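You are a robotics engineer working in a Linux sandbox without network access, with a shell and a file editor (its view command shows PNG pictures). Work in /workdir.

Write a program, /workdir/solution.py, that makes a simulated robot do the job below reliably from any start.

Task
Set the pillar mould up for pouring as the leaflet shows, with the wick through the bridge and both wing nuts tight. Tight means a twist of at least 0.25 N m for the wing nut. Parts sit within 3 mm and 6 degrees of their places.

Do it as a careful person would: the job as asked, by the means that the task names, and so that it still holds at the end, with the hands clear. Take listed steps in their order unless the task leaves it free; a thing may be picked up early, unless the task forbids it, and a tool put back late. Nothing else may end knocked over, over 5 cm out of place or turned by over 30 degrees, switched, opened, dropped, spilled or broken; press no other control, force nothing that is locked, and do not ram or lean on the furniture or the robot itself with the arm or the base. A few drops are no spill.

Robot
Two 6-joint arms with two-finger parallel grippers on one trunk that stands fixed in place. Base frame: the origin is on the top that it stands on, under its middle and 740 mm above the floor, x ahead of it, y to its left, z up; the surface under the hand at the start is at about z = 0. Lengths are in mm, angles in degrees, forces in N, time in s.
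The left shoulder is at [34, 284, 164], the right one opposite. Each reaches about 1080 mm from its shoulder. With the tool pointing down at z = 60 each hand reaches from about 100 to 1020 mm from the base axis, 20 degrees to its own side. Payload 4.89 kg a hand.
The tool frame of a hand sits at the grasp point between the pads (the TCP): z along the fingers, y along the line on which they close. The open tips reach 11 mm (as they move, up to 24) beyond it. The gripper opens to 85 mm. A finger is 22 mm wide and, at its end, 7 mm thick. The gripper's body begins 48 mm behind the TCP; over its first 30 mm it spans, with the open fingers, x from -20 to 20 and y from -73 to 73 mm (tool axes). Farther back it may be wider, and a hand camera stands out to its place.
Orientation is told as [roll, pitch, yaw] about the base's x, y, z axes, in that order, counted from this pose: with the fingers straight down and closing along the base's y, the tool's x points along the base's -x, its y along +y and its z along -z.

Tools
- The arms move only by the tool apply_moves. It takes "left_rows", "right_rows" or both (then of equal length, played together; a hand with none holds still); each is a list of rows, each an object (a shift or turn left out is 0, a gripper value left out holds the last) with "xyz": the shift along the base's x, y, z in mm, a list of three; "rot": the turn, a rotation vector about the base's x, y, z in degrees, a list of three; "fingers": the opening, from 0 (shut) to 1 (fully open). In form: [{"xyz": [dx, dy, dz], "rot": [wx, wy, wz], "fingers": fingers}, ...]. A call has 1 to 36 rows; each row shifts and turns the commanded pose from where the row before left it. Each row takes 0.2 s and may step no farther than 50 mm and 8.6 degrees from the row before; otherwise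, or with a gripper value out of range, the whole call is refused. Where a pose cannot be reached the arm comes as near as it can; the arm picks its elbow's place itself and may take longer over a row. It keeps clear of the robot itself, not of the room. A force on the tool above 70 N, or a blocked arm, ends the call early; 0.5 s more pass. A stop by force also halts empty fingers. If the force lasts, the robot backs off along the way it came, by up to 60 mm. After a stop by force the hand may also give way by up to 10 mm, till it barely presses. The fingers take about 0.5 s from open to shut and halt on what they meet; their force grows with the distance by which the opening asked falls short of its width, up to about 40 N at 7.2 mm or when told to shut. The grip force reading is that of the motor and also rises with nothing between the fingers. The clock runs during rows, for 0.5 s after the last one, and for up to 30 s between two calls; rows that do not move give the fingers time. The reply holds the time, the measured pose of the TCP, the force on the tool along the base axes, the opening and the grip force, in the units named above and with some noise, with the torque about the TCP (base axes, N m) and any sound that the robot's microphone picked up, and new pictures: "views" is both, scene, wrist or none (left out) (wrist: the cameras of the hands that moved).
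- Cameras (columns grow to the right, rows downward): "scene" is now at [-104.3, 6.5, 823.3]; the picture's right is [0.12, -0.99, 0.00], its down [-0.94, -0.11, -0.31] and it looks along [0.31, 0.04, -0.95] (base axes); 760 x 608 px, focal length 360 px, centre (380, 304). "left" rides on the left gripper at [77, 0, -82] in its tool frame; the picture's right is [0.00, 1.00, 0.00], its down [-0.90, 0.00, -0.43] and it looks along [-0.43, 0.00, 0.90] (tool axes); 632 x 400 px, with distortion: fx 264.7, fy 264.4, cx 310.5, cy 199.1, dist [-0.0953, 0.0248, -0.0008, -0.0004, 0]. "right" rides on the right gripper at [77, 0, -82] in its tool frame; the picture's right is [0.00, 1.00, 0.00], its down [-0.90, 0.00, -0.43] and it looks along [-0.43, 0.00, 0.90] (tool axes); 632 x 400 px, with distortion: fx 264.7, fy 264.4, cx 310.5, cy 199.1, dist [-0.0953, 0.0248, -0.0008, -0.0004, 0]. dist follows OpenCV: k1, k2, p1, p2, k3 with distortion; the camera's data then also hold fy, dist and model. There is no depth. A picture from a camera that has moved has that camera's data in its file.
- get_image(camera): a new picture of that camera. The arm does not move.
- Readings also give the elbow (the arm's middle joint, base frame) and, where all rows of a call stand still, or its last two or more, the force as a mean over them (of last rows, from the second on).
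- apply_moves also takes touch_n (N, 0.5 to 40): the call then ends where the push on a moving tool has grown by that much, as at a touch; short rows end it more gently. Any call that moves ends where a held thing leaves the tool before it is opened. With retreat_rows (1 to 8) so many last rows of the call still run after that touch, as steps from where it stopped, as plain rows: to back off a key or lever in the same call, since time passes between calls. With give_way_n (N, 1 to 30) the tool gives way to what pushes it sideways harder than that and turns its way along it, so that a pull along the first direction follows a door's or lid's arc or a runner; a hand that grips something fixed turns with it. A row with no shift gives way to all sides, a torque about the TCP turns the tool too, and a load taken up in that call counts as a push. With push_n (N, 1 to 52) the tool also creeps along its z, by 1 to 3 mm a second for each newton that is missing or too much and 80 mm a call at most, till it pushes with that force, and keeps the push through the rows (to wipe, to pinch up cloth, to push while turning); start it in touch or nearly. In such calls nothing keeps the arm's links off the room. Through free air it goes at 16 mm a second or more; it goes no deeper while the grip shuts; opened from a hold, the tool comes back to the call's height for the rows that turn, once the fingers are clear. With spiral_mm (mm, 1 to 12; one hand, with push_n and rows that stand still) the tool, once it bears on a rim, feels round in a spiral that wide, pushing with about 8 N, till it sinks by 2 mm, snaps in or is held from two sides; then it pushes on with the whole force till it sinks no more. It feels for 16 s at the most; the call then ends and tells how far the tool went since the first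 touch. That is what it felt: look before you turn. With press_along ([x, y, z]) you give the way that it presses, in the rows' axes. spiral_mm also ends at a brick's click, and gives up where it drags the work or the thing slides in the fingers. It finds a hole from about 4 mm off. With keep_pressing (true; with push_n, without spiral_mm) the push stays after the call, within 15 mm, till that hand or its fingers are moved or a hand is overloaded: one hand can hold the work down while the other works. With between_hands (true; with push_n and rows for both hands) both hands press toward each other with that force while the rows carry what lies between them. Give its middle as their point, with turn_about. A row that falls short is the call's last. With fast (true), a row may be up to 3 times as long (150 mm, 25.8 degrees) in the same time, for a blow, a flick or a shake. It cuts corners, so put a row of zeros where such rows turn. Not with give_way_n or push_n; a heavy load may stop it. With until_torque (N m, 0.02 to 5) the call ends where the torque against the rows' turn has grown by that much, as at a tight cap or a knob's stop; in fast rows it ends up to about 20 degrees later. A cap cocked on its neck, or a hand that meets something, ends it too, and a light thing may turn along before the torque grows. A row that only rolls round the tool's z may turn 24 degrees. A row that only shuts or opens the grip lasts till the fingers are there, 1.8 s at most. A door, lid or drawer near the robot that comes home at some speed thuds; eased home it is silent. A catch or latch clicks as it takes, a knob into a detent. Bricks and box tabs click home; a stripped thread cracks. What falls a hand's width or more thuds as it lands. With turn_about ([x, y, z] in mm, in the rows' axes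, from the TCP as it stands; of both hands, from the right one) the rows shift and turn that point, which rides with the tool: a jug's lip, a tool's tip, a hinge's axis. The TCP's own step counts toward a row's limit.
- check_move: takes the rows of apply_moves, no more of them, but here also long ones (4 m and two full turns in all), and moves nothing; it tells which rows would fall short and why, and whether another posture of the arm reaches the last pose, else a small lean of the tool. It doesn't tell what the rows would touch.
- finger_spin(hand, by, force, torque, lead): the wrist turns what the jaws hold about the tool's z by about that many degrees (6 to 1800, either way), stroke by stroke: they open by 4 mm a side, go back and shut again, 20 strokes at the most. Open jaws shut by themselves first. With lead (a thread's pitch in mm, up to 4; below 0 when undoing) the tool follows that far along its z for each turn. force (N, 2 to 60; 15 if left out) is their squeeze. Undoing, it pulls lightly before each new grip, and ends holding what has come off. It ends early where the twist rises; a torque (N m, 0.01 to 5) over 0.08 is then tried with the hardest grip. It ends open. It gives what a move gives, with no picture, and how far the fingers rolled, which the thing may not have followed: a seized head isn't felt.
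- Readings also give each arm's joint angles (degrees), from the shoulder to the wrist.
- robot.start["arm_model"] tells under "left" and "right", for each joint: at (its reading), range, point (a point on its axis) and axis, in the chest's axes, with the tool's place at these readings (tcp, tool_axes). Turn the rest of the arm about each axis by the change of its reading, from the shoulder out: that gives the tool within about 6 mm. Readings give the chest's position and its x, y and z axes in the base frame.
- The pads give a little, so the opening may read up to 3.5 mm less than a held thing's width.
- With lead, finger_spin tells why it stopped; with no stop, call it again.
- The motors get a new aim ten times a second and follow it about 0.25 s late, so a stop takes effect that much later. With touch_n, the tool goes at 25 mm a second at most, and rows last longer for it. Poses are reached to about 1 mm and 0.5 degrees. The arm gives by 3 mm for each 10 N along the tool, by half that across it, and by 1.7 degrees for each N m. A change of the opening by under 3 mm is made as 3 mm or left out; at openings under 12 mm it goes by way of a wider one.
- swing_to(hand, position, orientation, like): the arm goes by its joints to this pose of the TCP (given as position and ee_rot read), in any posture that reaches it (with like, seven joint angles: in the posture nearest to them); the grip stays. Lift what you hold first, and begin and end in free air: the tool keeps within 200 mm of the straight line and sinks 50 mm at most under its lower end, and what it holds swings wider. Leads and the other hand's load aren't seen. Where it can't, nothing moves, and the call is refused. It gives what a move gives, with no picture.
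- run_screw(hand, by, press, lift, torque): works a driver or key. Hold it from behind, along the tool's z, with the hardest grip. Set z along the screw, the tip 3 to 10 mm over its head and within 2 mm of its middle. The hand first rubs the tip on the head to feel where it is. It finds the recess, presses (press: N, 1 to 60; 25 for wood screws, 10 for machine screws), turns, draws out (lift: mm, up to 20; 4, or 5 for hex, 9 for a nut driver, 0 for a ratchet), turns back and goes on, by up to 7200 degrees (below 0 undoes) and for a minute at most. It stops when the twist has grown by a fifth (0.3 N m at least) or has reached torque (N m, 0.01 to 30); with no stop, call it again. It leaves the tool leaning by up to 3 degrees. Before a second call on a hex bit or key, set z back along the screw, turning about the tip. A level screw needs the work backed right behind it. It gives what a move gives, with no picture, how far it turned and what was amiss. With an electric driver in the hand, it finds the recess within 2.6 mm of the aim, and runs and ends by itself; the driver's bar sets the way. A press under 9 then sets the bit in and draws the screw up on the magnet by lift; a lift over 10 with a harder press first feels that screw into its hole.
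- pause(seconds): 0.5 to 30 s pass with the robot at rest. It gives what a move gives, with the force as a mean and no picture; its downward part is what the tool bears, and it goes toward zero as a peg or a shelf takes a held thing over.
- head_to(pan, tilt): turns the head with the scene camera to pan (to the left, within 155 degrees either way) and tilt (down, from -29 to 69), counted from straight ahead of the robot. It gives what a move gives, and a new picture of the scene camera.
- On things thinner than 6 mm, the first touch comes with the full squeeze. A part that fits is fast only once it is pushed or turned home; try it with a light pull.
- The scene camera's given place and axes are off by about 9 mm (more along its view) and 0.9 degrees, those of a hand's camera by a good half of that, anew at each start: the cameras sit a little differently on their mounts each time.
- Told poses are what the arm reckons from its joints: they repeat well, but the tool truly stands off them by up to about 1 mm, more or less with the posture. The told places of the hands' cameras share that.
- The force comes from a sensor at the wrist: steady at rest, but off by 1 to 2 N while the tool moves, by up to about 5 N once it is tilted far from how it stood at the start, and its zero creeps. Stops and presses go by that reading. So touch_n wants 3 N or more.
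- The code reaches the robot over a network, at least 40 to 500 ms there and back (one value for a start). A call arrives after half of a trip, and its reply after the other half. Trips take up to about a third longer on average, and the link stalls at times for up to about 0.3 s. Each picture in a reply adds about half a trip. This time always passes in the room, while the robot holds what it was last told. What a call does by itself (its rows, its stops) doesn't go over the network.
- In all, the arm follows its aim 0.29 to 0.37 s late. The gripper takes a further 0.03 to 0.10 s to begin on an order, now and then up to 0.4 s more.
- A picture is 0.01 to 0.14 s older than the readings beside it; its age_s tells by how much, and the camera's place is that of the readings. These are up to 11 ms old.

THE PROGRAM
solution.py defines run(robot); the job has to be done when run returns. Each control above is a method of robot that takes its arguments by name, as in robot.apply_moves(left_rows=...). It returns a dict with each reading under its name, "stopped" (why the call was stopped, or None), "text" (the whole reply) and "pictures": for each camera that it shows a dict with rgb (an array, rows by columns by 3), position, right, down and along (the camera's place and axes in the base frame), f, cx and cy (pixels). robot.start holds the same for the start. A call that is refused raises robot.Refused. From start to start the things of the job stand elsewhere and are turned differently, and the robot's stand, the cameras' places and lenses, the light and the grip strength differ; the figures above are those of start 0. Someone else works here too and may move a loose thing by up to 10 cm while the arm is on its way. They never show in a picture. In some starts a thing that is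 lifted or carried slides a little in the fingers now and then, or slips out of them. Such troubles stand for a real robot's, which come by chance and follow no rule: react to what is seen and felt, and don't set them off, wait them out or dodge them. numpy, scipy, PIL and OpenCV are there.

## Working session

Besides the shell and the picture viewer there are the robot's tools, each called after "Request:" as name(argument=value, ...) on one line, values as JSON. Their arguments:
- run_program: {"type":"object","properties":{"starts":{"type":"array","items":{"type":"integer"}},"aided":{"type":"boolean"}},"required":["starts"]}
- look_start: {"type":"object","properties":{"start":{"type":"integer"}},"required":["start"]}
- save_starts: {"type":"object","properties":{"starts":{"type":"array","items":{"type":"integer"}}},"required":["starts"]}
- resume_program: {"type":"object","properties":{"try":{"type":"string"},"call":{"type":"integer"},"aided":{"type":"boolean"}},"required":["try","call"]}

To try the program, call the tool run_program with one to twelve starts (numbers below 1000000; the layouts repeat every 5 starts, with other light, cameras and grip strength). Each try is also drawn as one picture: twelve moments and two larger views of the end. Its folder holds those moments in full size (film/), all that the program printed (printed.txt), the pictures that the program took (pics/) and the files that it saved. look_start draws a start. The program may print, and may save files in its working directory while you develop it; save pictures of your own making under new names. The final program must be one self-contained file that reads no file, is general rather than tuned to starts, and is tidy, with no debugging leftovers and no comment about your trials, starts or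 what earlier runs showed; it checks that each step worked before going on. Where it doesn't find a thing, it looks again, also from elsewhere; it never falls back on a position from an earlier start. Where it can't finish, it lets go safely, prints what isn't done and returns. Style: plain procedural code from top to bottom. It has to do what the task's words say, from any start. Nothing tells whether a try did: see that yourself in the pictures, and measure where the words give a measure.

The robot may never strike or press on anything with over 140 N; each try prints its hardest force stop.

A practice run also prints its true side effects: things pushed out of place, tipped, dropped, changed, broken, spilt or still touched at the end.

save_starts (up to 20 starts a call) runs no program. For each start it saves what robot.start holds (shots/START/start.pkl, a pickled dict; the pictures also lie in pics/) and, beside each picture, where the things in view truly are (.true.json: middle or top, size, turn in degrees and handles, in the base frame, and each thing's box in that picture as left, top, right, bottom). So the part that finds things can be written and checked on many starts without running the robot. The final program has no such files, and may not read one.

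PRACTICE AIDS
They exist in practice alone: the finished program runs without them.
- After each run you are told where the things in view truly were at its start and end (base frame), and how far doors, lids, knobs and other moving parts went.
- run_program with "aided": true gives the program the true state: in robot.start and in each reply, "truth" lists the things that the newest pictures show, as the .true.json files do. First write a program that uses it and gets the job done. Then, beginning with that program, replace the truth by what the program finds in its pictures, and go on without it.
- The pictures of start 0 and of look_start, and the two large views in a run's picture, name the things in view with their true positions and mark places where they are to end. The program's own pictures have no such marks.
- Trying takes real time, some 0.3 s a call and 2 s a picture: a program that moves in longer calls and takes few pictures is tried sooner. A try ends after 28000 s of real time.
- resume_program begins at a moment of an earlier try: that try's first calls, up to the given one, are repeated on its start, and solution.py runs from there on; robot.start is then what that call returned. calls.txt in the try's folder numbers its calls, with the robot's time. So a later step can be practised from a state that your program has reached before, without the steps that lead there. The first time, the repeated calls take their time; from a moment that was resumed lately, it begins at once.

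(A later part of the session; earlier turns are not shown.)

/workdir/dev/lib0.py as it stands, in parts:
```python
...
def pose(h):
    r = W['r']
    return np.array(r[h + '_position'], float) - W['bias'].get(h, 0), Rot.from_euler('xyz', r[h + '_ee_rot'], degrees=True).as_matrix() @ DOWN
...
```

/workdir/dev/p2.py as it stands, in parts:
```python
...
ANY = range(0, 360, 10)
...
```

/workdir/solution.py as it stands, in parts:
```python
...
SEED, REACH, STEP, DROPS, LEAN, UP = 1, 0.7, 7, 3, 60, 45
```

Request:
run_program(starts=[15,16,17,18,19], aided=true)

```text
start 15: the program ran to its end; ended at 833 s after 314 calls; force stops 0; side effects: none; picture: runs/041_start15/film.png
truly, at the start (base frame, mm): mould stand middle [188.0, 30.0, 71.0], turned -85.0 degrees; pink mould seal middle [113.0, 287.0, 23.0], turned -86.0 degrees; long wick middle [119.0, 203.0, 66.0], turned -86.0 degrees; mould shell middle [208.0, 300.0, 57.0], turned -86.0 degrees; mould shell middle [215.0, 212.0, 57.0], turned -86.0 degrees; orange clamp band middle [103.0, -167.0, 20.0], turned -83.0 degrees; blue pouring collar middle [113.0, -259.0, 23.0], turned -83.0 degrees; wick bridge middle [193.0, -203.0, 24.0], turned -83.0 degrees; wing nut middle [32.0, -182.0, 22.0], turned -83.0 degrees; wing nut middle [41.0, -261.0, 22.0], turned -83.0 degrees; pillar mould leaflet middle [441.0, 61.0, 133.0], turned -101.0 degrees
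truly, at the end (base frame, mm): mould stand middle [188.0, 30.0, 71.0], turned -85.0 degrees; long wick middle [188.0, 30.0, 85.0], turned -121.0 degrees; mould shell middle [174.0, 29.0, 62.0], turned 96.0 degrees; mould shell middle [202.0, 31.0, 62.0], turned -84.0 degrees; orange clamp band middle [188.0, 30.0, 69.0], turned -48.0 degrees; blue pouring collar middle [188.0, 30.0, 110.0], turned -78.0 degrees; wick bridge middle [188.0, 30.0, 125.0], turned -84.0 degrees; wing nut middle [192.0, -57.0, 10.0], turned -131.0 degrees; wing nut middle [41.0, -261.0, 22.0], turned -83.0 degrees; collar board middle [116.0, -212.0, 11.0], turned -83.0 degrees; pillar mould leaflet middle [441.0, 61.0, 133.0], turned -101.0 degrees
PICKED 0
PICKED 1
error the arm fell short
error the arm fell short
error the arm fell short
error the arm fell short
error the arm fell short
error the arm fell short
error the arm fell short

start 16: the program ran to its end; ended at 1092 s after 447 calls; force stops 0; side effects: none; picture: runs/041_start16/film.png
truly, at the start (base frame, mm): mould stand middle [201.0, 7.0, 71.0], turned -57.0 degrees; pink mould seal middle [175.0, 294.0, 23.0], turned -110.0 degrees; long wick middle [147.0, 215.0, 66.0], turned -110.0 degrees; mould shell middle [267.0, 267.0, 57.0], turned -110.0 degrees; mould shell middle [237.0, 184.0, 57.0], turned -110.0 degrees; orange clamp band middle [105.0, -184.0, 20.0], turned -84.0 degrees; blue pouring collar middle [115.0, -276.0, 23.0], turned -84.0 degrees; wick bridge middle [195.0, -221.0, 24.0], turned -84.0 degrees; wing nut middle [34.0, -198.0, 22.0], turned -84.0 degrees; pillar mould leaflet middle [483.0, 58.0, 133.0], turned -88.0 degrees
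truly, at the end (base frame, mm): mould stand middle [201.0, 7.0, 71.0], turned -57.0 degrees; pink mould seal middle [201.0, 7.0, 25.0], turned -149.0 degrees; long wick middle [202.0, 7.0, 85.0], turned -120.0 degrees; mould shell middle [190.0, -1.0, 62.0], turned 123.0 degrees; mould shell middle [213.0, 14.0, 62.0], turned -56.0 degrees; orange clamp band middle [201.0, 7.0, 69.0], turned -21.0 degrees; blue pouring collar middle [202.0, 6.0, 110.0], turned -50.0 degrees; wick bridge middle [201.0, 7.0, 125.0], turned -57.0 degrees; wing nut middle [105.0, -181.0, 22.0], turned 136.0 degrees; wing nut middle [42.0, -278.0, 22.0], turned -84.0 degrees; collar board middle [118.0, -229.0, 11.0], turned -84.0 degrees
PICKED 0
error it is not where it was seen
error it is not where it was seen
error it is not where it was seen
error it is not where it was seen
nut: it lies tilted by 10 degrees; setting it right
nut: it lies tilted by 8 degrees; setting it right
error the arm was stopped on its way: stopped in row 5 (left hand): the held thing left the tool; the commanded pose is now the measured one
nut: it lies tilted by 8 degrees; setting it right
error the arm was stopped on its way: stopped in row 5 (left hand): the held thing left the tool; the commanded pose is now the measured one
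nut: it lies tilted by 8 degrees; setting it right
error the arm was stopped on its way: stopped in row 4 (left hand): the held thing left the tool; the commanded pose is now the measured one
nut: it lies tilted by 38 degrees; setting it right
error the arm was stopped on its way: stopped in row 5 (left hand): the held thing left the tool; the commanded pose is now the measured one

start 17: the program ran to its end; ended at 942 s after 411 calls; force stops 0; side effects: none; picture: runs/041_start17/film.png
truly, at the start (base frame, mm): mould stand middle [148.0, 25.0, 71.0], turned -90.0 degrees; pink mould seal middle [89.0, 267.0, 23.0], turned -81.0 degrees; long wick middle [102.0, 184.0, 66.0], turned -81.0 degrees; mould shell middle [183.0, 287.0, 57.0], turned -81.0 degrees; mould shell middle [196.0, 200.0, 57.0], turned -81.0 degrees; orange clamp band middle [99.0, -139.0, 20.0], turned -87.0 degrees; blue pouring collar middle [104.0, -231.0, 23.0], turned -87.0 degrees; wick bridge middle [188.0, -180.0, 24.0], turned -87.0 degrees; wing nut middle [28.0, -149.0, 22.0], turned -87.0 degrees; wing nut middle [32.0, -229.0, 22.0], turned -87.0 degrees; pillar mould leaflet middle [482.0, -74.0, 133.0], turned -82.0 degrees
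truly, at the end (base frame, mm): mould stand middle [148.0, 25.0, 71.0], turned -90.0 degrees; pink mould seal middle [148.0, 26.0, 25.0], turned -49.0 degrees; long wick middle [148.0, 26.0, 85.0], turned -121.0 degrees; mould shell middle [134.0, 26.0, 62.0], turned 90.0 degrees; mould shell middle [162.0, 26.0, 62.0], turned -89.0 degrees; orange clamp band middle [148.0, 25.0, 69.0], turned -132.0 degrees; blue pouring collar middle [148.0, 25.0, 110.0], turned -132.0 degrees; wick bridge middle [147.0, 25.0, 125.0], turned -90.0 degrees; wing nut middle [-15.0, -135.0, 9.0], turned 13.0 degrees; wing nut middle [32.0, -229.0, 22.0], turned -87.0 degrees; collar board middle [110.0, -184.0, 11.0], turned -87.0 degrees; pillar mould leaflet middle [482.0, -74.0, 133.0], turned -82.0 degrees
seal: it is not where it was seen
PICKED 0
nut: it lies tilted by 89 degrees; setting it right
error the fingers met something on their way down
nut: it lies tilted by 88 degrees; setting it right
error the fingers met something on their way down
nut: it lies tilted by 88 degrees; setting it right
error the fingers met something on their way down
nut: it lies tilted by 88 degrees; setting it right
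error there is no clear way to stand it up
nut: it lies tilted by 88 degrees; setting it right
error there is no clear way to stand it up
nut: it lies tilted by 88 degrees; setting it right
error there is no clear way to stand it up
nut: it lies tilted by 88 degrees; setting it right
ENOUGH turns

start 18: the program crashed; ended at 835 s after 358 calls; force stops 0; side effects: none; picture: runs/041_start18/film.png
truly, at the start (base frame, mm): mould stand middle [152.0, 19.0, 71.0], turned -88.0 degrees; pink mould seal middle [162.0, 298.0, 23.0], turned -100.0 degrees; long wick middle [147.0, 216.0, 66.0], turned -100.0 degrees; mould shell middle [258.0, 287.0, 57.0], turned -100.0 degrees; mould shell middle [242.0, 200.0, 57.0], turned -100.0 degrees; orange clamp band middle [169.0, -139.0, 20.0], turned -100.0 degrees; blue pouring collar middle [154.0, -230.0, 23.0], turned -100.0 degrees; wick bridge middle [246.0, -199.0, 24.0], turned -100.0 degrees; wing nut middle [97.0, -133.0, 22.0], turned -100.0 degrees; wing nut middle [84.0, -212.0, 22.0], turned -100.0 degrees; pillar mould leaflet middle [476.0, 30.0, 133.0], turned -101.0 degrees
truly, at the end (base frame, mm): mould stand middle [152.0, 19.0, 71.0], turned -88.0 degrees; pink mould seal middle [153.0, 20.0, 25.0], turned -140.0 degrees; long wick middle [152.0, 20.0, 85.0], turned -141.0 degrees; mould shell middle [139.0, 19.0, 62.0], turned 92.0 degrees; mould shell middle [166.0, 20.0, 62.0], turned -89.0 degrees; orange clamp band middle [153.0, 19.0, 69.0], turned -66.0 degrees; blue pouring collar middle [152.0, 19.0, 110.0], turned -98.0 degrees; wick bridge middle [152.0, 19.0, 125.0], turned -89.0 degrees; wing nut middle [112.0, -142.0, 22.0], turned 56.0 degrees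; wing nut middle [84.0, -212.0, 22.0], turned -100.0 degrees; collar board middle [170.0, -186.0, 11.0], turned -100.0 degrees; pillar mould leaflet middle [476.0, 30.0, 133.0], turned -101.0 degrees
PICKED 0
nut: it lies tilted by 92 degrees; setting it right
error there is no clear way to stand it up
nut: it lies tilted by 91 degrees; setting it right
error there is no clear way to stand it up
nut: it lies tilted by 92 degrees; setting it right
error the arm fell short
Traceback (most recent call last):
  File "solution.py", line 1394, in run
    w = pick(kind, seat, 4); n += 1; _R['turns'] = 0
  File "solution.py", line 1070, in pick
    settle(part @ grasp)
    ~~~~~~^^^^^^^^^^^^^^
  File "solution.py", line 601, in settle
    go(pose, step=10)
    ~~^^^^^^^^^^^^^^^
  File "solution.py", line 588, in go
    raise RuntimeError('the arm fell short')
RuntimeError: the arm fell short

During handling of the above exception, another exception occurred:

Traceback (most recent call last):
  File "solution.py", line 1409, in run
    print('error', e); let_go()
                       ~~~~~~^^
  File "solution.py", line 1238, in let_go
    rise()
    ~~~~^^
  File "solution.py", line 616, in rise
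    go(at_height(start, max(start[2, 3], TRAVEL_Z)), step=25)
    ~~^^^^^^^^^^^^^^^^^^^^^^^^^^^^^^^^^^^^^^^^^^^^^^^^^^^^^^^
  File "solution.py", line 588, in go
    raise RuntimeError('the arm fell short')
RuntimeError: the arm fell short

start 19: the program crashed; ended at 1179 s after 491 calls; force stops 0; side effects: collar board is still touched; picture: runs/041_start19/film.png
truly, at the start (base frame, mm): mould stand middle [143.0, 19.0, 71.0], turned -90.0 degrees; pink mould seal middle [151.0, 292.0, 23.0], turned -103.0 degrees; long wick middle [132.0, 210.0, 66.0], turned -103.0 degrees; mould shell middle [246.0, 277.0, 57.0], turned -103.0 degrees; mould shell middle [226.0, 191.0, 57.0], turned -103.0 degrees; orange clamp band middle [91.0, -157.0, 20.0], turned -74.0 degrees; blue pouring collar middle [116.0, -246.0, 23.0], turned -74.0 degrees; wick bridge middle [186.0, -178.0, 24.0], turned -74.0 degrees; wing nut middle [23.0, -183.0, 22.0], turned -74.0 degrees; wing nut middle [46.0, -260.0, 22.0], turned -74.0 degrees; pillar mould leaflet middle [462.0, 125.0, 133.0], turned -81.0 degrees; room door lever middle [563.0, 711.0, 281.0], turned to -0.0 degrees (shut 0.0, open 40.0)
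truly, at the end (base frame, mm): mould stand middle [143.0, 19.0, 71.0], turned -90.0 degrees; pink mould seal middle [143.0, 19.0, 25.0], turned 164.0 degrees; long wick middle [143.0, 19.0, 85.0], turned -145.0 degrees; mould shell middle [130.0, 19.0, 62.0], turned 90.0 degrees; mould shell middle [157.0, 19.0, 62.0], turned -90.0 degrees; orange clamp band middle [143.0, 19.0, 69.0], turned -45.0 degrees; blue pouring collar middle [143.0, 18.0, 110.0], turned -44.0 degrees; wick bridge middle [143.0, 18.0, 125.0], turned -91.0 degrees; wing nut middle [37.0, -107.0, 8.0], turned 17.0 degrees; wing nut middle [56.0, -278.0, 81.0], turned -72.0 degrees; collar board middle [122.0, -225.0, 51.0], turned -71.0 degrees; pillar mould leaflet middle [462.0, 125.0, 133.0], turned -81.0 degrees; shell board middle [193.0, 244.0, 7.0], turned -103.0 degrees
truly, parts that move: room door lever turns from 0 (shut) to 40 (open) degrees: -0 at the start, -0 to -0 on the way, -0 at the end
PICKED 0
PICKED 1
PICKED 2
nut: it lies tilted by 90 degrees; setting it right
nut: it lies tilted by 93 degrees; setting it right
nut: it lies tilted by 91 degrees; setting it right
error the fingers met something on their way down
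nut: it lies tilted by 90 degrees; setting it right
nut: it lies tilted by 92 degrees; setting it right
nut: it lies tilted by 27 degrees; setting it right
error the arm was stopped on its way: stopped in row 21 (left hand): the force on the tool changed by as much as was asked; the commanded pose now lies on the row's line, as far along as the tool got
Traceback (most recent call last):
  File "solution.py", line 1393, in run
    if state['before']: stand_up(kind, state['bumps'])
                        ~~~~~~~~^^^^^^^^^^^^^^^^^^^^^^
  File "solution.py", line 979, in stand_up
    turn_up(kind, pose)
    ~~~~~~~^^^^^^^^^^^^
  File "solution.py", line 1381, in turn_up
    try: _turn_up(kind, pose)
         ~~~~~~~~^^^^^^^^^^^^
  File "solution.py", line 965, in turn_up
    go(above, step=5, touch_n=8)
    ~~^^^^^^^^^^^^^^^^^^^^^^^^^^
  File "solution.py", line 586, in go
    raise RuntimeError('the arm was stopped on its way: ' + state['reply']['stopped'])
RuntimeError: the arm was stopped on its way: stopped in row 21 (left hand): the force on the tool changed by as much as was asked; the commanded pose now lies on the row's line, as far along as the tool got

During handling of the above exception, another exception occurred:

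Traceback (most recent call last):
  File "solution.py", line 1409, in run
    print('error', e); let_go()
                       ~~~~~~^^
  File "solution.py", line 1233, in let_go
    bring(kind, pose)
    ~~~~~^^^^^^^^^^^^
  File "solution.py", line 724, in bring
    raise RuntimeError('the arm was stopped on its way: ' + state['reply']['stopped'])
RuntimeError: the arm was stopped on its way: stopped in row 1 (left hand): the force on the tool changed by as much as was asked; the commanded pose now lies on the row's line, as far along as the tool got
```

```bash
cd /workdir/runs; cat > ../dev/lg.sh <<'EOF'
# usage: lg.sh run-dir [from-pattern]
sed -n "/${2:-===== DROPS}/,\$p" $1/log.txt | grep -E "${3:-INJECT|TROUBLE|ANY|TURN|REACH|sink|grip|stopped|PLAN}" | sed 's/stopped in row \([0-9]*\) ([a-z]* hand): the force on the tool changed[^[]*/touch\1 /; s/the commanded pose.*//; s/ Tz [-0-9.]*//' | cut -c1-170
EOF
for s in 15 16 18; do echo "#### $s"; sh ../dev/lg.sh 041_start$s | head -32; done
```

```text
#### 15
   PLAN nut yaw -84 lean [0. 0. 0.] gap 45
   sink 12 ok [  32.4 -180.4   37.6] yaw -83 F [-0.4 -0.2  1. ] w 36.8 
   grip 3 ok [  31.3 -180.    37.7] yaw -82 F [ 0.1 -0.3  0.9] w 16.1 
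TROUBLE ( PICKED 0
INJECT nut [  61.6 -165.5   73.1] lean 60
   PLAN nut yaw -36 lean [0. 5. 0.] gap 40
   sink 12 ok [  36.1 -145.1   38.3] yaw -36 F [-0.1  0.   0.6] w 36.0 
   grip 3 ok [  37.4 -145.5   38.1] yaw -36 F [ 0.  -0.1  1.2] w 16.1 
TROUBLE ( PICKED 1
INJECT nut [122.1 -95.4  54.9] lean -60
TROUBLE ( error the arm fell short
TROUBLE ( error the arm fell short
TROUBLE ( error the arm fell short
TROUBLE ( error the arm fell short
TROUBLE ( error the arm fell short
TROUBLE ( error the arm fell short
TROUBLE ( error the arm fell short
#### 16
   PLAN nut yaw -84 lean [0. 0. 0.] gap 45
   sink 12 ok [  34.1 -198.4   38.1] yaw -84 F [ 1.2 -0.7  0.3] w 35.7 
   grip 3 ok [  33.1 -197.9   37.9] yaw -83 F [ 0.4 -0.1  0.1] w 15.9 
TROUBLE ( PICKED 0
INJECT nut [ 133.9 -127.4   54.2] lean 60
   PLAN nut yaw -29 lean [0. 0. 0.] gap 33
TROUBLE ( error it is not where it was seen
   PLAN nut yaw -29 lean [0. 0. 0.] gap 33
TROUBLE ( error it is not where it was seen
   PLAN nut yaw -30 lean [0. 0. 0.] gap 33
TROUBLE ( error it is not where it was seen
   PLAN nut yaw -30 lean [0. 0. 0.] gap 32
TROUBLE ( error it is not where it was seen
   ANY nut at [ 72.7 -90.5] q 0.28 [ 67.3 -85.4   9.3] tilt 10 xz -0.15 [([67.0, -85.0, 10.0], 180), ([42.0, -278.0, 22.0], 0)]
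TROUBLE ( nut: it lies tilted by 10 degrees; setting it right
   TURN ([66.0, -87.0, 28.0], -111, 5) ([104.0, -184.0, 41.0], -111, 1)
   sink 12 ok [ 66.1 -86.9  24.7] yaw -111 F [ 1.   0.6 -0.2] w 54.5 
   grip 3 ok [ 66.1 -87.   27.5] yaw -111 F [ 0.6  0.4 -0.3] w 37.1 
   sink 34 touch24 [ 104.1 -184.1   40. ] yaw -111 F [ 0.7 -0.4  0.4] w 37.1 
   grip 3 ok [ 104.1 -184.1   39.9] yaw -111 F [ 0.5 -0.3 -0.2] w 53.9 
   REACH {('plan_turn', 3, True): 1, ('plan_turn', 9, True): 1}
   ANY nut at [ 104.4 -185. ] q 0.37 [ 104.3 -184.6   30.3] tilt 8 xz -0.09 [([104.0, -184.0, 22.0], 180), ([42.0, -278.0, 22.0], 0)]
TROUBLE ( nut: it lies tilted by 8 degrees; setting it right
   TURN ([103.0, -186.0, 49.0], -114, 5) ([104.0, -184.0, 41.0], -114, -1)
   sink 12 ok [ 103.  -187.1   44.3] yaw -114 F [ 0.6  0.2 -0.3] w 53.9 
   grip 3 ok [ 102.6 -187.6   52. ] yaw -114 F [ 0.8 -1.1  6.8] w 26.1 
   go 6 stopped in row 5 (left hand): the held thing left the tool; the comman [ 103.  -186.8   63. ] yaw -114 F [ 0.9  0.1 -0.8] w 0.0 
   REACH {('plan_turn', 3, True): 1, ('plan_turn', 9, True): 1}
TROUBLE ( error the arm was stopped on its way: stopped in row 5 (left hand): the held thing left the tool; 
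   ANY nut at [ 105.  -183.8] q 0.33 [ 105.  -183.5   30.6] tilt 8 xz 0.09 [([105.0, -183.0, 22.0], 180), ([42.0, -278.0, 22.0], 0)]
TROUBLE ( nut: it lies tilted by 8 degrees; setting it right
   TURN ([104.0, -185.0, 50.0], 65, -5) ([104.0, -184.0, 41.0], 65, 1)
#### 18
   PLAN nut yaw -100 lean [0. 0. 0.] gap 3
   sink 12 ok [  97.  -133.    38.3] yaw -101 F [-1.  -1.1  0.3] w 36.4 
   grip 3 ok [  97.7 -132.    38. ] yaw -100 F [-0.9 -1.3  0.7] w 16.0 
TROUBLE ( PICKED 0
INJECT nut [  92.6 -137.1   53.1] lean 60
   ANY nut at [  22.6 -100.6] q 0.34 [ 17.8 -99.2   4.4] tilt 92 xz -0.01 [([18.0, -100.0, 7.0], 121), ([84.0, -212.0, 22.0], 0)]
TROUBLE ( nut: it lies tilted by 92 degrees; setting it right
   REACH {('plan_turn', 3, False): 10}
TROUBLE ( error there is no clear way to stand it up
   ANY nut at [  22.7 -100.9] q 0.32 [ 17.9 -99.2   4.1] tilt 91 xz 0.01 [([18.0, -100.0, 7.0], 121), ([84.0, -212.0, 22.0], 0)]
TROUBLE ( nut: it lies tilted by 91 degrees; setting it right
   REACH {('plan_turn', 3, False): 10}
TROUBLE ( error there is no clear way to stand it up
   ANY nut at [  22.7 -100.6] q 0.33 [ 17.8 -99.1   5.2] tilt 92 xz 0.01 [([18.0, -100.0, 7.0], 121), ([84.0, -212.0, 22.0], 0)]
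TROUBLE ( nut: it lies tilted by 92 degrees; setting it right
   TURN ([18.0, -107.0, 25.0], 88, -15) ([109.0, -139.0, 42.0], -32, 44)
   sink 12 touch12 [  17.2 -108.4   22.8] yaw 88 F [-1.5  0.3  1.5] w 54.4 
   grip 3 ok [  17.  -108.3   25.6] yaw 88 F [-0.9 -0.3 -0.9] w 37.2 
   sink 35 touch18 [ 109.3 -139.3   46.9] yaw -32 F [-0.6 -0.3 -0.5] w 37.2 
   grip 3 ok [ 109.3 -139.3   46.9] yaw -32 F [-1.  0. -1.] w 54.0 
   REACH {('plan_turn', 3, True): 1, ('plan_turn', 9, False): 1, ('plan_turn', 9, True): 1}
   PLAN nut yaw 56 lean [0. 0. 0.] gap 38
   sink 12 touch9 [ 112.6 -142.1   44.2] yaw 55 F [-0.5 -1.1  1.1] w 36.0 
TROUBLE ( error the arm fell short
```

```bash
cd /workdir/runs; for s in 17 19; do echo "#### $s"; sh ../dev/lg.sh 041_start$s | head -56; done
```

```text
#### 17
   PLAN nut yaw -87 lean [0. 5. 0.] gap 42
   sink 12 ok [  28.1 -147.4   37.8] yaw -87 F [ 0.5 -0.8  0.8] w 35.9 
   grip 3 ok [  28.  -146.9   38.5] yaw -87 F [ 0.6 -1.1  0.2] w 16.0 
TROUBLE ( PICKED 0
INJECT nut [  62.9 -137.    54.5] lean -60
   ANY nut at [  -8.5 -135.5] q 0.45 [ -15.3 -135.1    8.9] tilt 89 xz -0.37 [([-15.0, -135.0, 9.0], 89), ([32.0, -229.0, 22.0], 0)]
TROUBLE ( nut: it lies tilted by 89 degrees; setting it right
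   TURN ([-16.0, -134.0, 25.0], -77, 15) ([28.0, -147.0, 36.0], -107, 15)
   sink 14 touch3 [ -16.3 -135.    34. ] yaw -77 F [ 0.4 -0.9  2.3] w 54.2 
   REACH {('plan_turn', 3, False): 6, ('plan_turn', 3, True): 1, ('plan_turn', 9, False): 1, ('plan_turn', 9, True): 1}
TROUBLE ( error the fingers met something on their way down
   ANY nut at [  -8.3 -135.3] q 0.42 [ -15.4 -134.8    8.6] tilt 88 xz -0.37 [([-15.0, -135.0, 9.0], 88), ([32.0, -229.0, 22.0], 0)]
TROUBLE ( nut: it lies tilted by 88 degrees; setting it right
   TURN ([-18.0, -134.0, 25.0], -122, 15) ([28.0, -151.0, 37.0], -2, 15)
   sink 13 touch3 [ -19.2 -134.6   33.9] yaw -122 F [-0.5 -0.6  1.9] w 54.2 
   REACH {('plan_turn', 3, False): 4, ('plan_turn', 3, True): 1, ('plan_turn', 9, False): 7, ('plan_turn', 9, True): 1}
TROUBLE ( error the fingers met something on their way down
   ANY nut at [  -8.5 -135.4] q 0.43 [ -15.5 -134.9    8.5] tilt 88 xz -0.37 [([-15.0, -135.0, 9.0], 88), ([32.0, -229.0, 22.0], 0)]
TROUBLE ( nut: it lies tilted by 88 degrees; setting it right
   TURN ([-13.0, -133.0, 29.0], -32, 15) ([31.0, -147.0, 40.0], -62, 15)
   sink 12 touch5 [ -13.4 -132.6   33.8] yaw -32 F [ 1.1 -0.6  2. ] w 54.2 
   REACH {('plan_turn', 3, False): 6, ('plan_turn', 3, True): 1, ('plan_turn', 9, False): 1, ('plan_turn', 9, True): 1}
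TROUBLE ( error the fingers met something on their way down
   ANY nut at [  -8.5 -135.4] q 0.40 [ -15.4 -135.     9.5] tilt 88 xz -0.37 [([-15.0, -135.0, 9.0], 88), ([32.0, -229.0, 22.0], 0)]
TROUBLE ( nut: it lies tilted by 88 degrees; setting it right
   REACH {}
TROUBLE ( error there is no clear way to stand it up
   ANY nut at [  -8.7 -135.2] q 0.42 [ -15.4 -134.9    9.1] tilt 88 xz -0.37 [([-15.0, -135.0, 9.0], 88), ([32.0, -229.0, 22.0], 0)]
TROUBLE ( nut: it lies tilted by 88 degrees; setting it right
   REACH {}
TROUBLE ( error there is no clear way to stand it up
   ANY nut at [  -8.5 -135.1] q 0.43 [ -15.3 -135.     9. ] tilt 88 xz -0.37 [([-15.0, -135.0, 9.0], 88), ([32.0, -229.0, 22.0], 0)]
TROUBLE ( nut: it lies tilted by 88 degrees; setting it right
   REACH {}
TROUBLE ( error there is no clear way to stand it up
   ANY nut at [  -8.6 -135.2] q 0.39 [ -15.2 -135.1    9.9] tilt 88 xz -0.38 [([-15.0, -135.0, 9.0], 88), ([32.0, -229.0, 22.0], 0)]
TROUBLE ( nut: it lies tilted by 88 degrees; setting it right
TROUBLE ( ENOUGH turns
#### 19
   PLAN nut yaw -74 lean [0. 0. 0.] gap 42
   sink 12 ok [  22.8 -182.8   38.4] yaw -73 F [0.  0.7 0.4] w 36.0 
   grip 3 ok [  22.7 -182.8   38.1] yaw -74 F [ 0.3  0.1 -0.4] w 16.0 
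TROUBLE ( PICKED 0
INJECT nut [  77.7 -142.    54. ] lean 60
   PLAN nut yaw -155 lean [0. 0. 0.] gap 19
   sink 12 ok [  50.8 -155.2   37.3] yaw -154 F [0.7 0.6 0.3] w 36.0 
   grip 3 ok [  49.4 -155.3   37.6] yaw -155 F [0.4 0.5 0.3] w 16.0 
TROUBLE ( PICKED 1
INJECT nut [  70.7 -139.8   53.8] lean -60
   PLAN nut yaw -46 lean [0. 0. 0.] gap 30
   sink 12 ok [  70.  -139.5   37.3] yaw -46 F [ 0.5  0.7 -0.2] w 35.6 
   grip 3 ok [  70.1 -139.1   38.2] yaw -46 F [0.4 0.5 0. ] w 16.0 
TROUBLE ( PICKED 2
INJECT nut [  70.1 -138.8   54. ] lean -60
   ANY nut at [  35.9 -114. ] q 0.31 [  31.6 -110.4   10. ] tilt 90 xz 0.33 [([31.0, -112.0, 8.0], 90), ([46.0, -260.0, 22.0], 0)]
TROUBLE ( nut: it lies tilted by 90 degrees; setting it right
   TURN ([29.0, -108.0, 31.0], -38, 5) ([82.0, -149.0, 39.0], -38, 62)
   sink 12 touch9 [  28.9 -108.3   33.2] yaw -38 F [0.6 1.1 0.2] w 54.0 
   grip 3 ok [  29.4 -108.1   39.9] yaw -38 F [1.3 2.2 8.5] w 0.0 
   grip 3 ok [  29.5 -108.1   39.7] yaw -38 F [ 0.4  0.3 -0.5] w 54.4 
   REACH {('plan_turn', 3, True): 2, ('plan_turn', 9, True): 1}
   ANY nut at [  33.5 -114.9] q 0.34 [  27.8 -113.5    8.7] tilt 93 xz -0.31 [([28.0, -113.0, 8.0], 93), ([47.0, -259.0, 22.0], 0)]
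TROUBLE ( nut: it lies tilted by 93 degrees; setting it right
   TURN ([26.0, -111.0, 31.0], -44, 5) ([63.0, -167.0, 39.0], -44, 65)
   sink 13 touch8 [  25.7 -111.5   33.4] yaw -44 F [ 0.8  0.6 -0.3] w 54.4 
   grip 3 ok [  25.8 -111.7   39.9] yaw -44 F [1.2 1.8 9.7] w 0.0 
   grip 3 ok [  25.8 -111.5   40.6] yaw -44 F [ 1.2  1.2 -0.7] w 54.4 
   REACH {('plan_turn', 3, True): 1, ('plan_turn', 9, True): 1}
   ANY nut at [  26.6 -115.9] q 0.37 [  20.8 -114.6    8.8] tilt 91 xz -0.32 [([21.0, -115.0, 8.0], 90), ([48.0, -260.0, 22.0], 0)]
TROUBLE ( nut: it lies tilted by 91 degrees; setting it right
   TURN ([20.0, -114.0, 25.0], -42, 15) ([50.0, -154.0, 36.0], -102, 16)
   sink 14 touch4 [  19.3 -114.6   34.2] yaw -42 F [0.8 0.4 0.5] w 54.4 
   REACH {('plan_turn', 3, False): 1, ('plan_turn', 3, True): 1, ('plan_turn', 9, False): 3, ('plan_turn', 9, True): 1}
TROUBLE ( error the fingers met something on their way down
   ANY nut at [  26.5 -115.9] q 0.35 [  20.9 -114.6    9.1] tilt 90 xz -0.32 [([21.0, -115.0, 8.0], 90), ([48.0, -260.0, 22.0], 0)]
TROUBLE ( nut: it lies tilted by 90 degrees; setting it right
   TURN ([18.0, -115.0, 25.0], -87, 15) ([48.0, -153.0, 36.0], -147, 15)
   sink 13 touch13 [  17.4 -115.6   22.4] yaw -87 F [0.5 2.2 0. ] w 54.4 
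   grip 3 ok [  17.5 -115.4   26.7] yaw -87 F [1.  1.7 1.3] w 16.4 
   sink 35 touch21 [  48.3 -152.1   38.7] yaw -147 F [0.5 1.6 1.4] w 16.0 
   grip 3 ok [  48.3 -152.1   38.7] yaw -147 F [0.4 1.6 0.9] w 54.0 
   REACH {('plan_turn', 3, False): 2, ('plan_turn', 3, True): 1, ('plan_turn', 9, False): 3, ('plan_turn', 9, True): 1}
   ANY nut at [  45.1 -148.8] q 0.38 [  43.3 -149.1   20.3] tilt 92 xz -0.27 [([44.0, -149.0, 20.0], 90), ([48.0, -260.0, 22.0], 0)]
TROUBLE ( nut: it lies tilted by 92 degrees; setting it right
   TURN ([43.0, -146.0, 36.0], -84, 5) ([57.0, -164.0, 36.0], -54, 64)
   sink 12 touch12 [  42.9 -146.4   33.4] yaw -85 F [0.5 0.6 0.5] w 54.0 
   grip 3 ok [  42.9 -146.3   36.6] yaw -85 F [-0.1  0.8 -0.5] w 36.4 
   sink 35 touch23 [  57.1 -166.3   36.1] yaw -54 F [ 2.9  4.6 -1.8] w 36.4 
   grip 3 ok [  57.1 -166.3   36.1] yaw -54 F [ 2.8  4.6 -3. ] w 54.0 
   REACH {('plan_turn', 3, False): 2, ('plan_turn', 3, True): 2, ('plan_turn', 9, True): 1}
   ANY nut at [ 182.2 -151.2] q 0.25 [ 184.8 -154.7   19.3] tilt 27 xz -0.45 [([54.0, -162.0, 22.0], 0), ([48.0, -260.0, 22.0], 0)]
TROUBLE ( nut: it lies tilted by 27 degrees; setting it right
   TURN ([182.0, -154.0, 38.0], 107, 5) ([186.0, -177.0, 41.0], 107, 3)
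   sink 12 ok [ 181.8 -153.7   33.1] yaw 107 F [0.6 0.1 1.1] w 54.0 
   grip 3 ok [ 181.6 -153.4   36.5] yaw 107 F [-0.3  0.5 -0.3] w 40.0 
```

```bash
cd /workdir/runs; tail -12 041_start15/log.txt | cut -c1-200; echo; tail -14 041_start18/log.txt | cut -c1-200; tail -5 041_start18/calls.txt; ls 041_start18 | grep -v pkl
```

```text
TROUBLE ( PICKED 1
   WAY nut ground 20 [51, 29, 29, 29, 29, 29, 29, 29, 29, 29, 59, 59, 146, 161, 161]
   run 23 ok [122.1 -95.4  54.9] yaw 40 F [-0.6 -0.3  0.6] Tz 0.02 w 16.1 
   run 4 ok [122.7 -95.3 100.9] yaw 40 F [-1.3  0.   1.3] Tz -0.03 w 30.0 
INJECT nut [122.1 -95.4  54.9] lean -60
TROUBLE ( error the arm fell short
TROUBLE ( error the arm fell short
TROUBLE ( error the arm fell short
TROUBLE ( error the arm fell short
TROUBLE ( error the arm fell short
TROUBLE ( error the arm fell short
TROUBLE ( error the arm fell short

   fit find nut q 0.50 [  84.1 -211.7   12. ] moved [ 0.8 -0.2  0. ] [ 0.  0. -0.] err [0.1 0.3 0. ] yaw -0 tilt 0
   fit find nut q 0.62 [ 111.2 -141.7    0. ] moved [-0.1 -0.5  0. ] [ 0.   0.  -4.3] err [ -0.8   0.3 -12. ] yaw -0 tilt 0
   fit find nut q 0.54 [  81.8 -213.8    0. ] moved [-0.2  0.3  0. ] [ 0.   0.  -0.2] err [ -2.2  -1.8 -12. ] yaw -0 tilt 0
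   PLAN nut yaw 56 lean [0. 0. 0.] gap 38
LOOK 108_nut_pick t 821.2 [ 91.8 -99.4 175.6] yaw 56 w 36.0
LOOK 109_nut_pick t 823.7 [ 112.4 -141.4   72.6] yaw 60 w 36.0
   fit <genexpr> nut q 0.61 [ 112.5 -142.1   12. ] moved [0.5 0.1 0. ] [ 0.   0.  -4.2] err [ 0.5 -0.1  0. ] yaw -0 tilt 0
   fit <genexpr> nut q 0.23 [ 115.4 -140.8    0. ] moved [-1.4  0.4  0. ] [ 0.   0.  -5.5] err [  3.4   1.2 -12. ] yaw -12 tilt 0
   fit refit nut q 0.55 [ 112.6 -142.2   12. ] moved [-0.   0.1  0. ] [ 0.   0.  -0.6] err [ 0.6 -0.2  0. ] yaw -1 tilt 0
   come_down 6 ok [ 112.5 -142.3   50.3] yaw 55 F [-0.7 -1.1  0.3] Tz 0.02 w 36.0 
   sink 12 stopped in row 9 (left hand): the force on the tool changed by as much [ 112.6 -142.1   44.2] yaw 55 F [-0.5 -1.1  1.1] Tz -0.01 w 36.0 
LOOK 110_nut_pick t 830.8 [ 112.6 -142.2   44.3] yaw 55 w 36.0
   fit refit nut q 0.64 [ 112.6 -142.4   12. ] moved [0.2 0.1 0. ] [ 0.   0.  -0.5] err [ 0.6 -0.4  0. ] yaw -1 tilt 0
TROUBLE ( error the arm fell short
354 827.0 s apply_moves
355 829.4 s apply_moves
356 830.8 s apply_moves
357 832.0 s apply_moves
358 834.9 s apply_moves
calls.txt
film
film.png
log.txt
pics
printed.txt
solution.py
```

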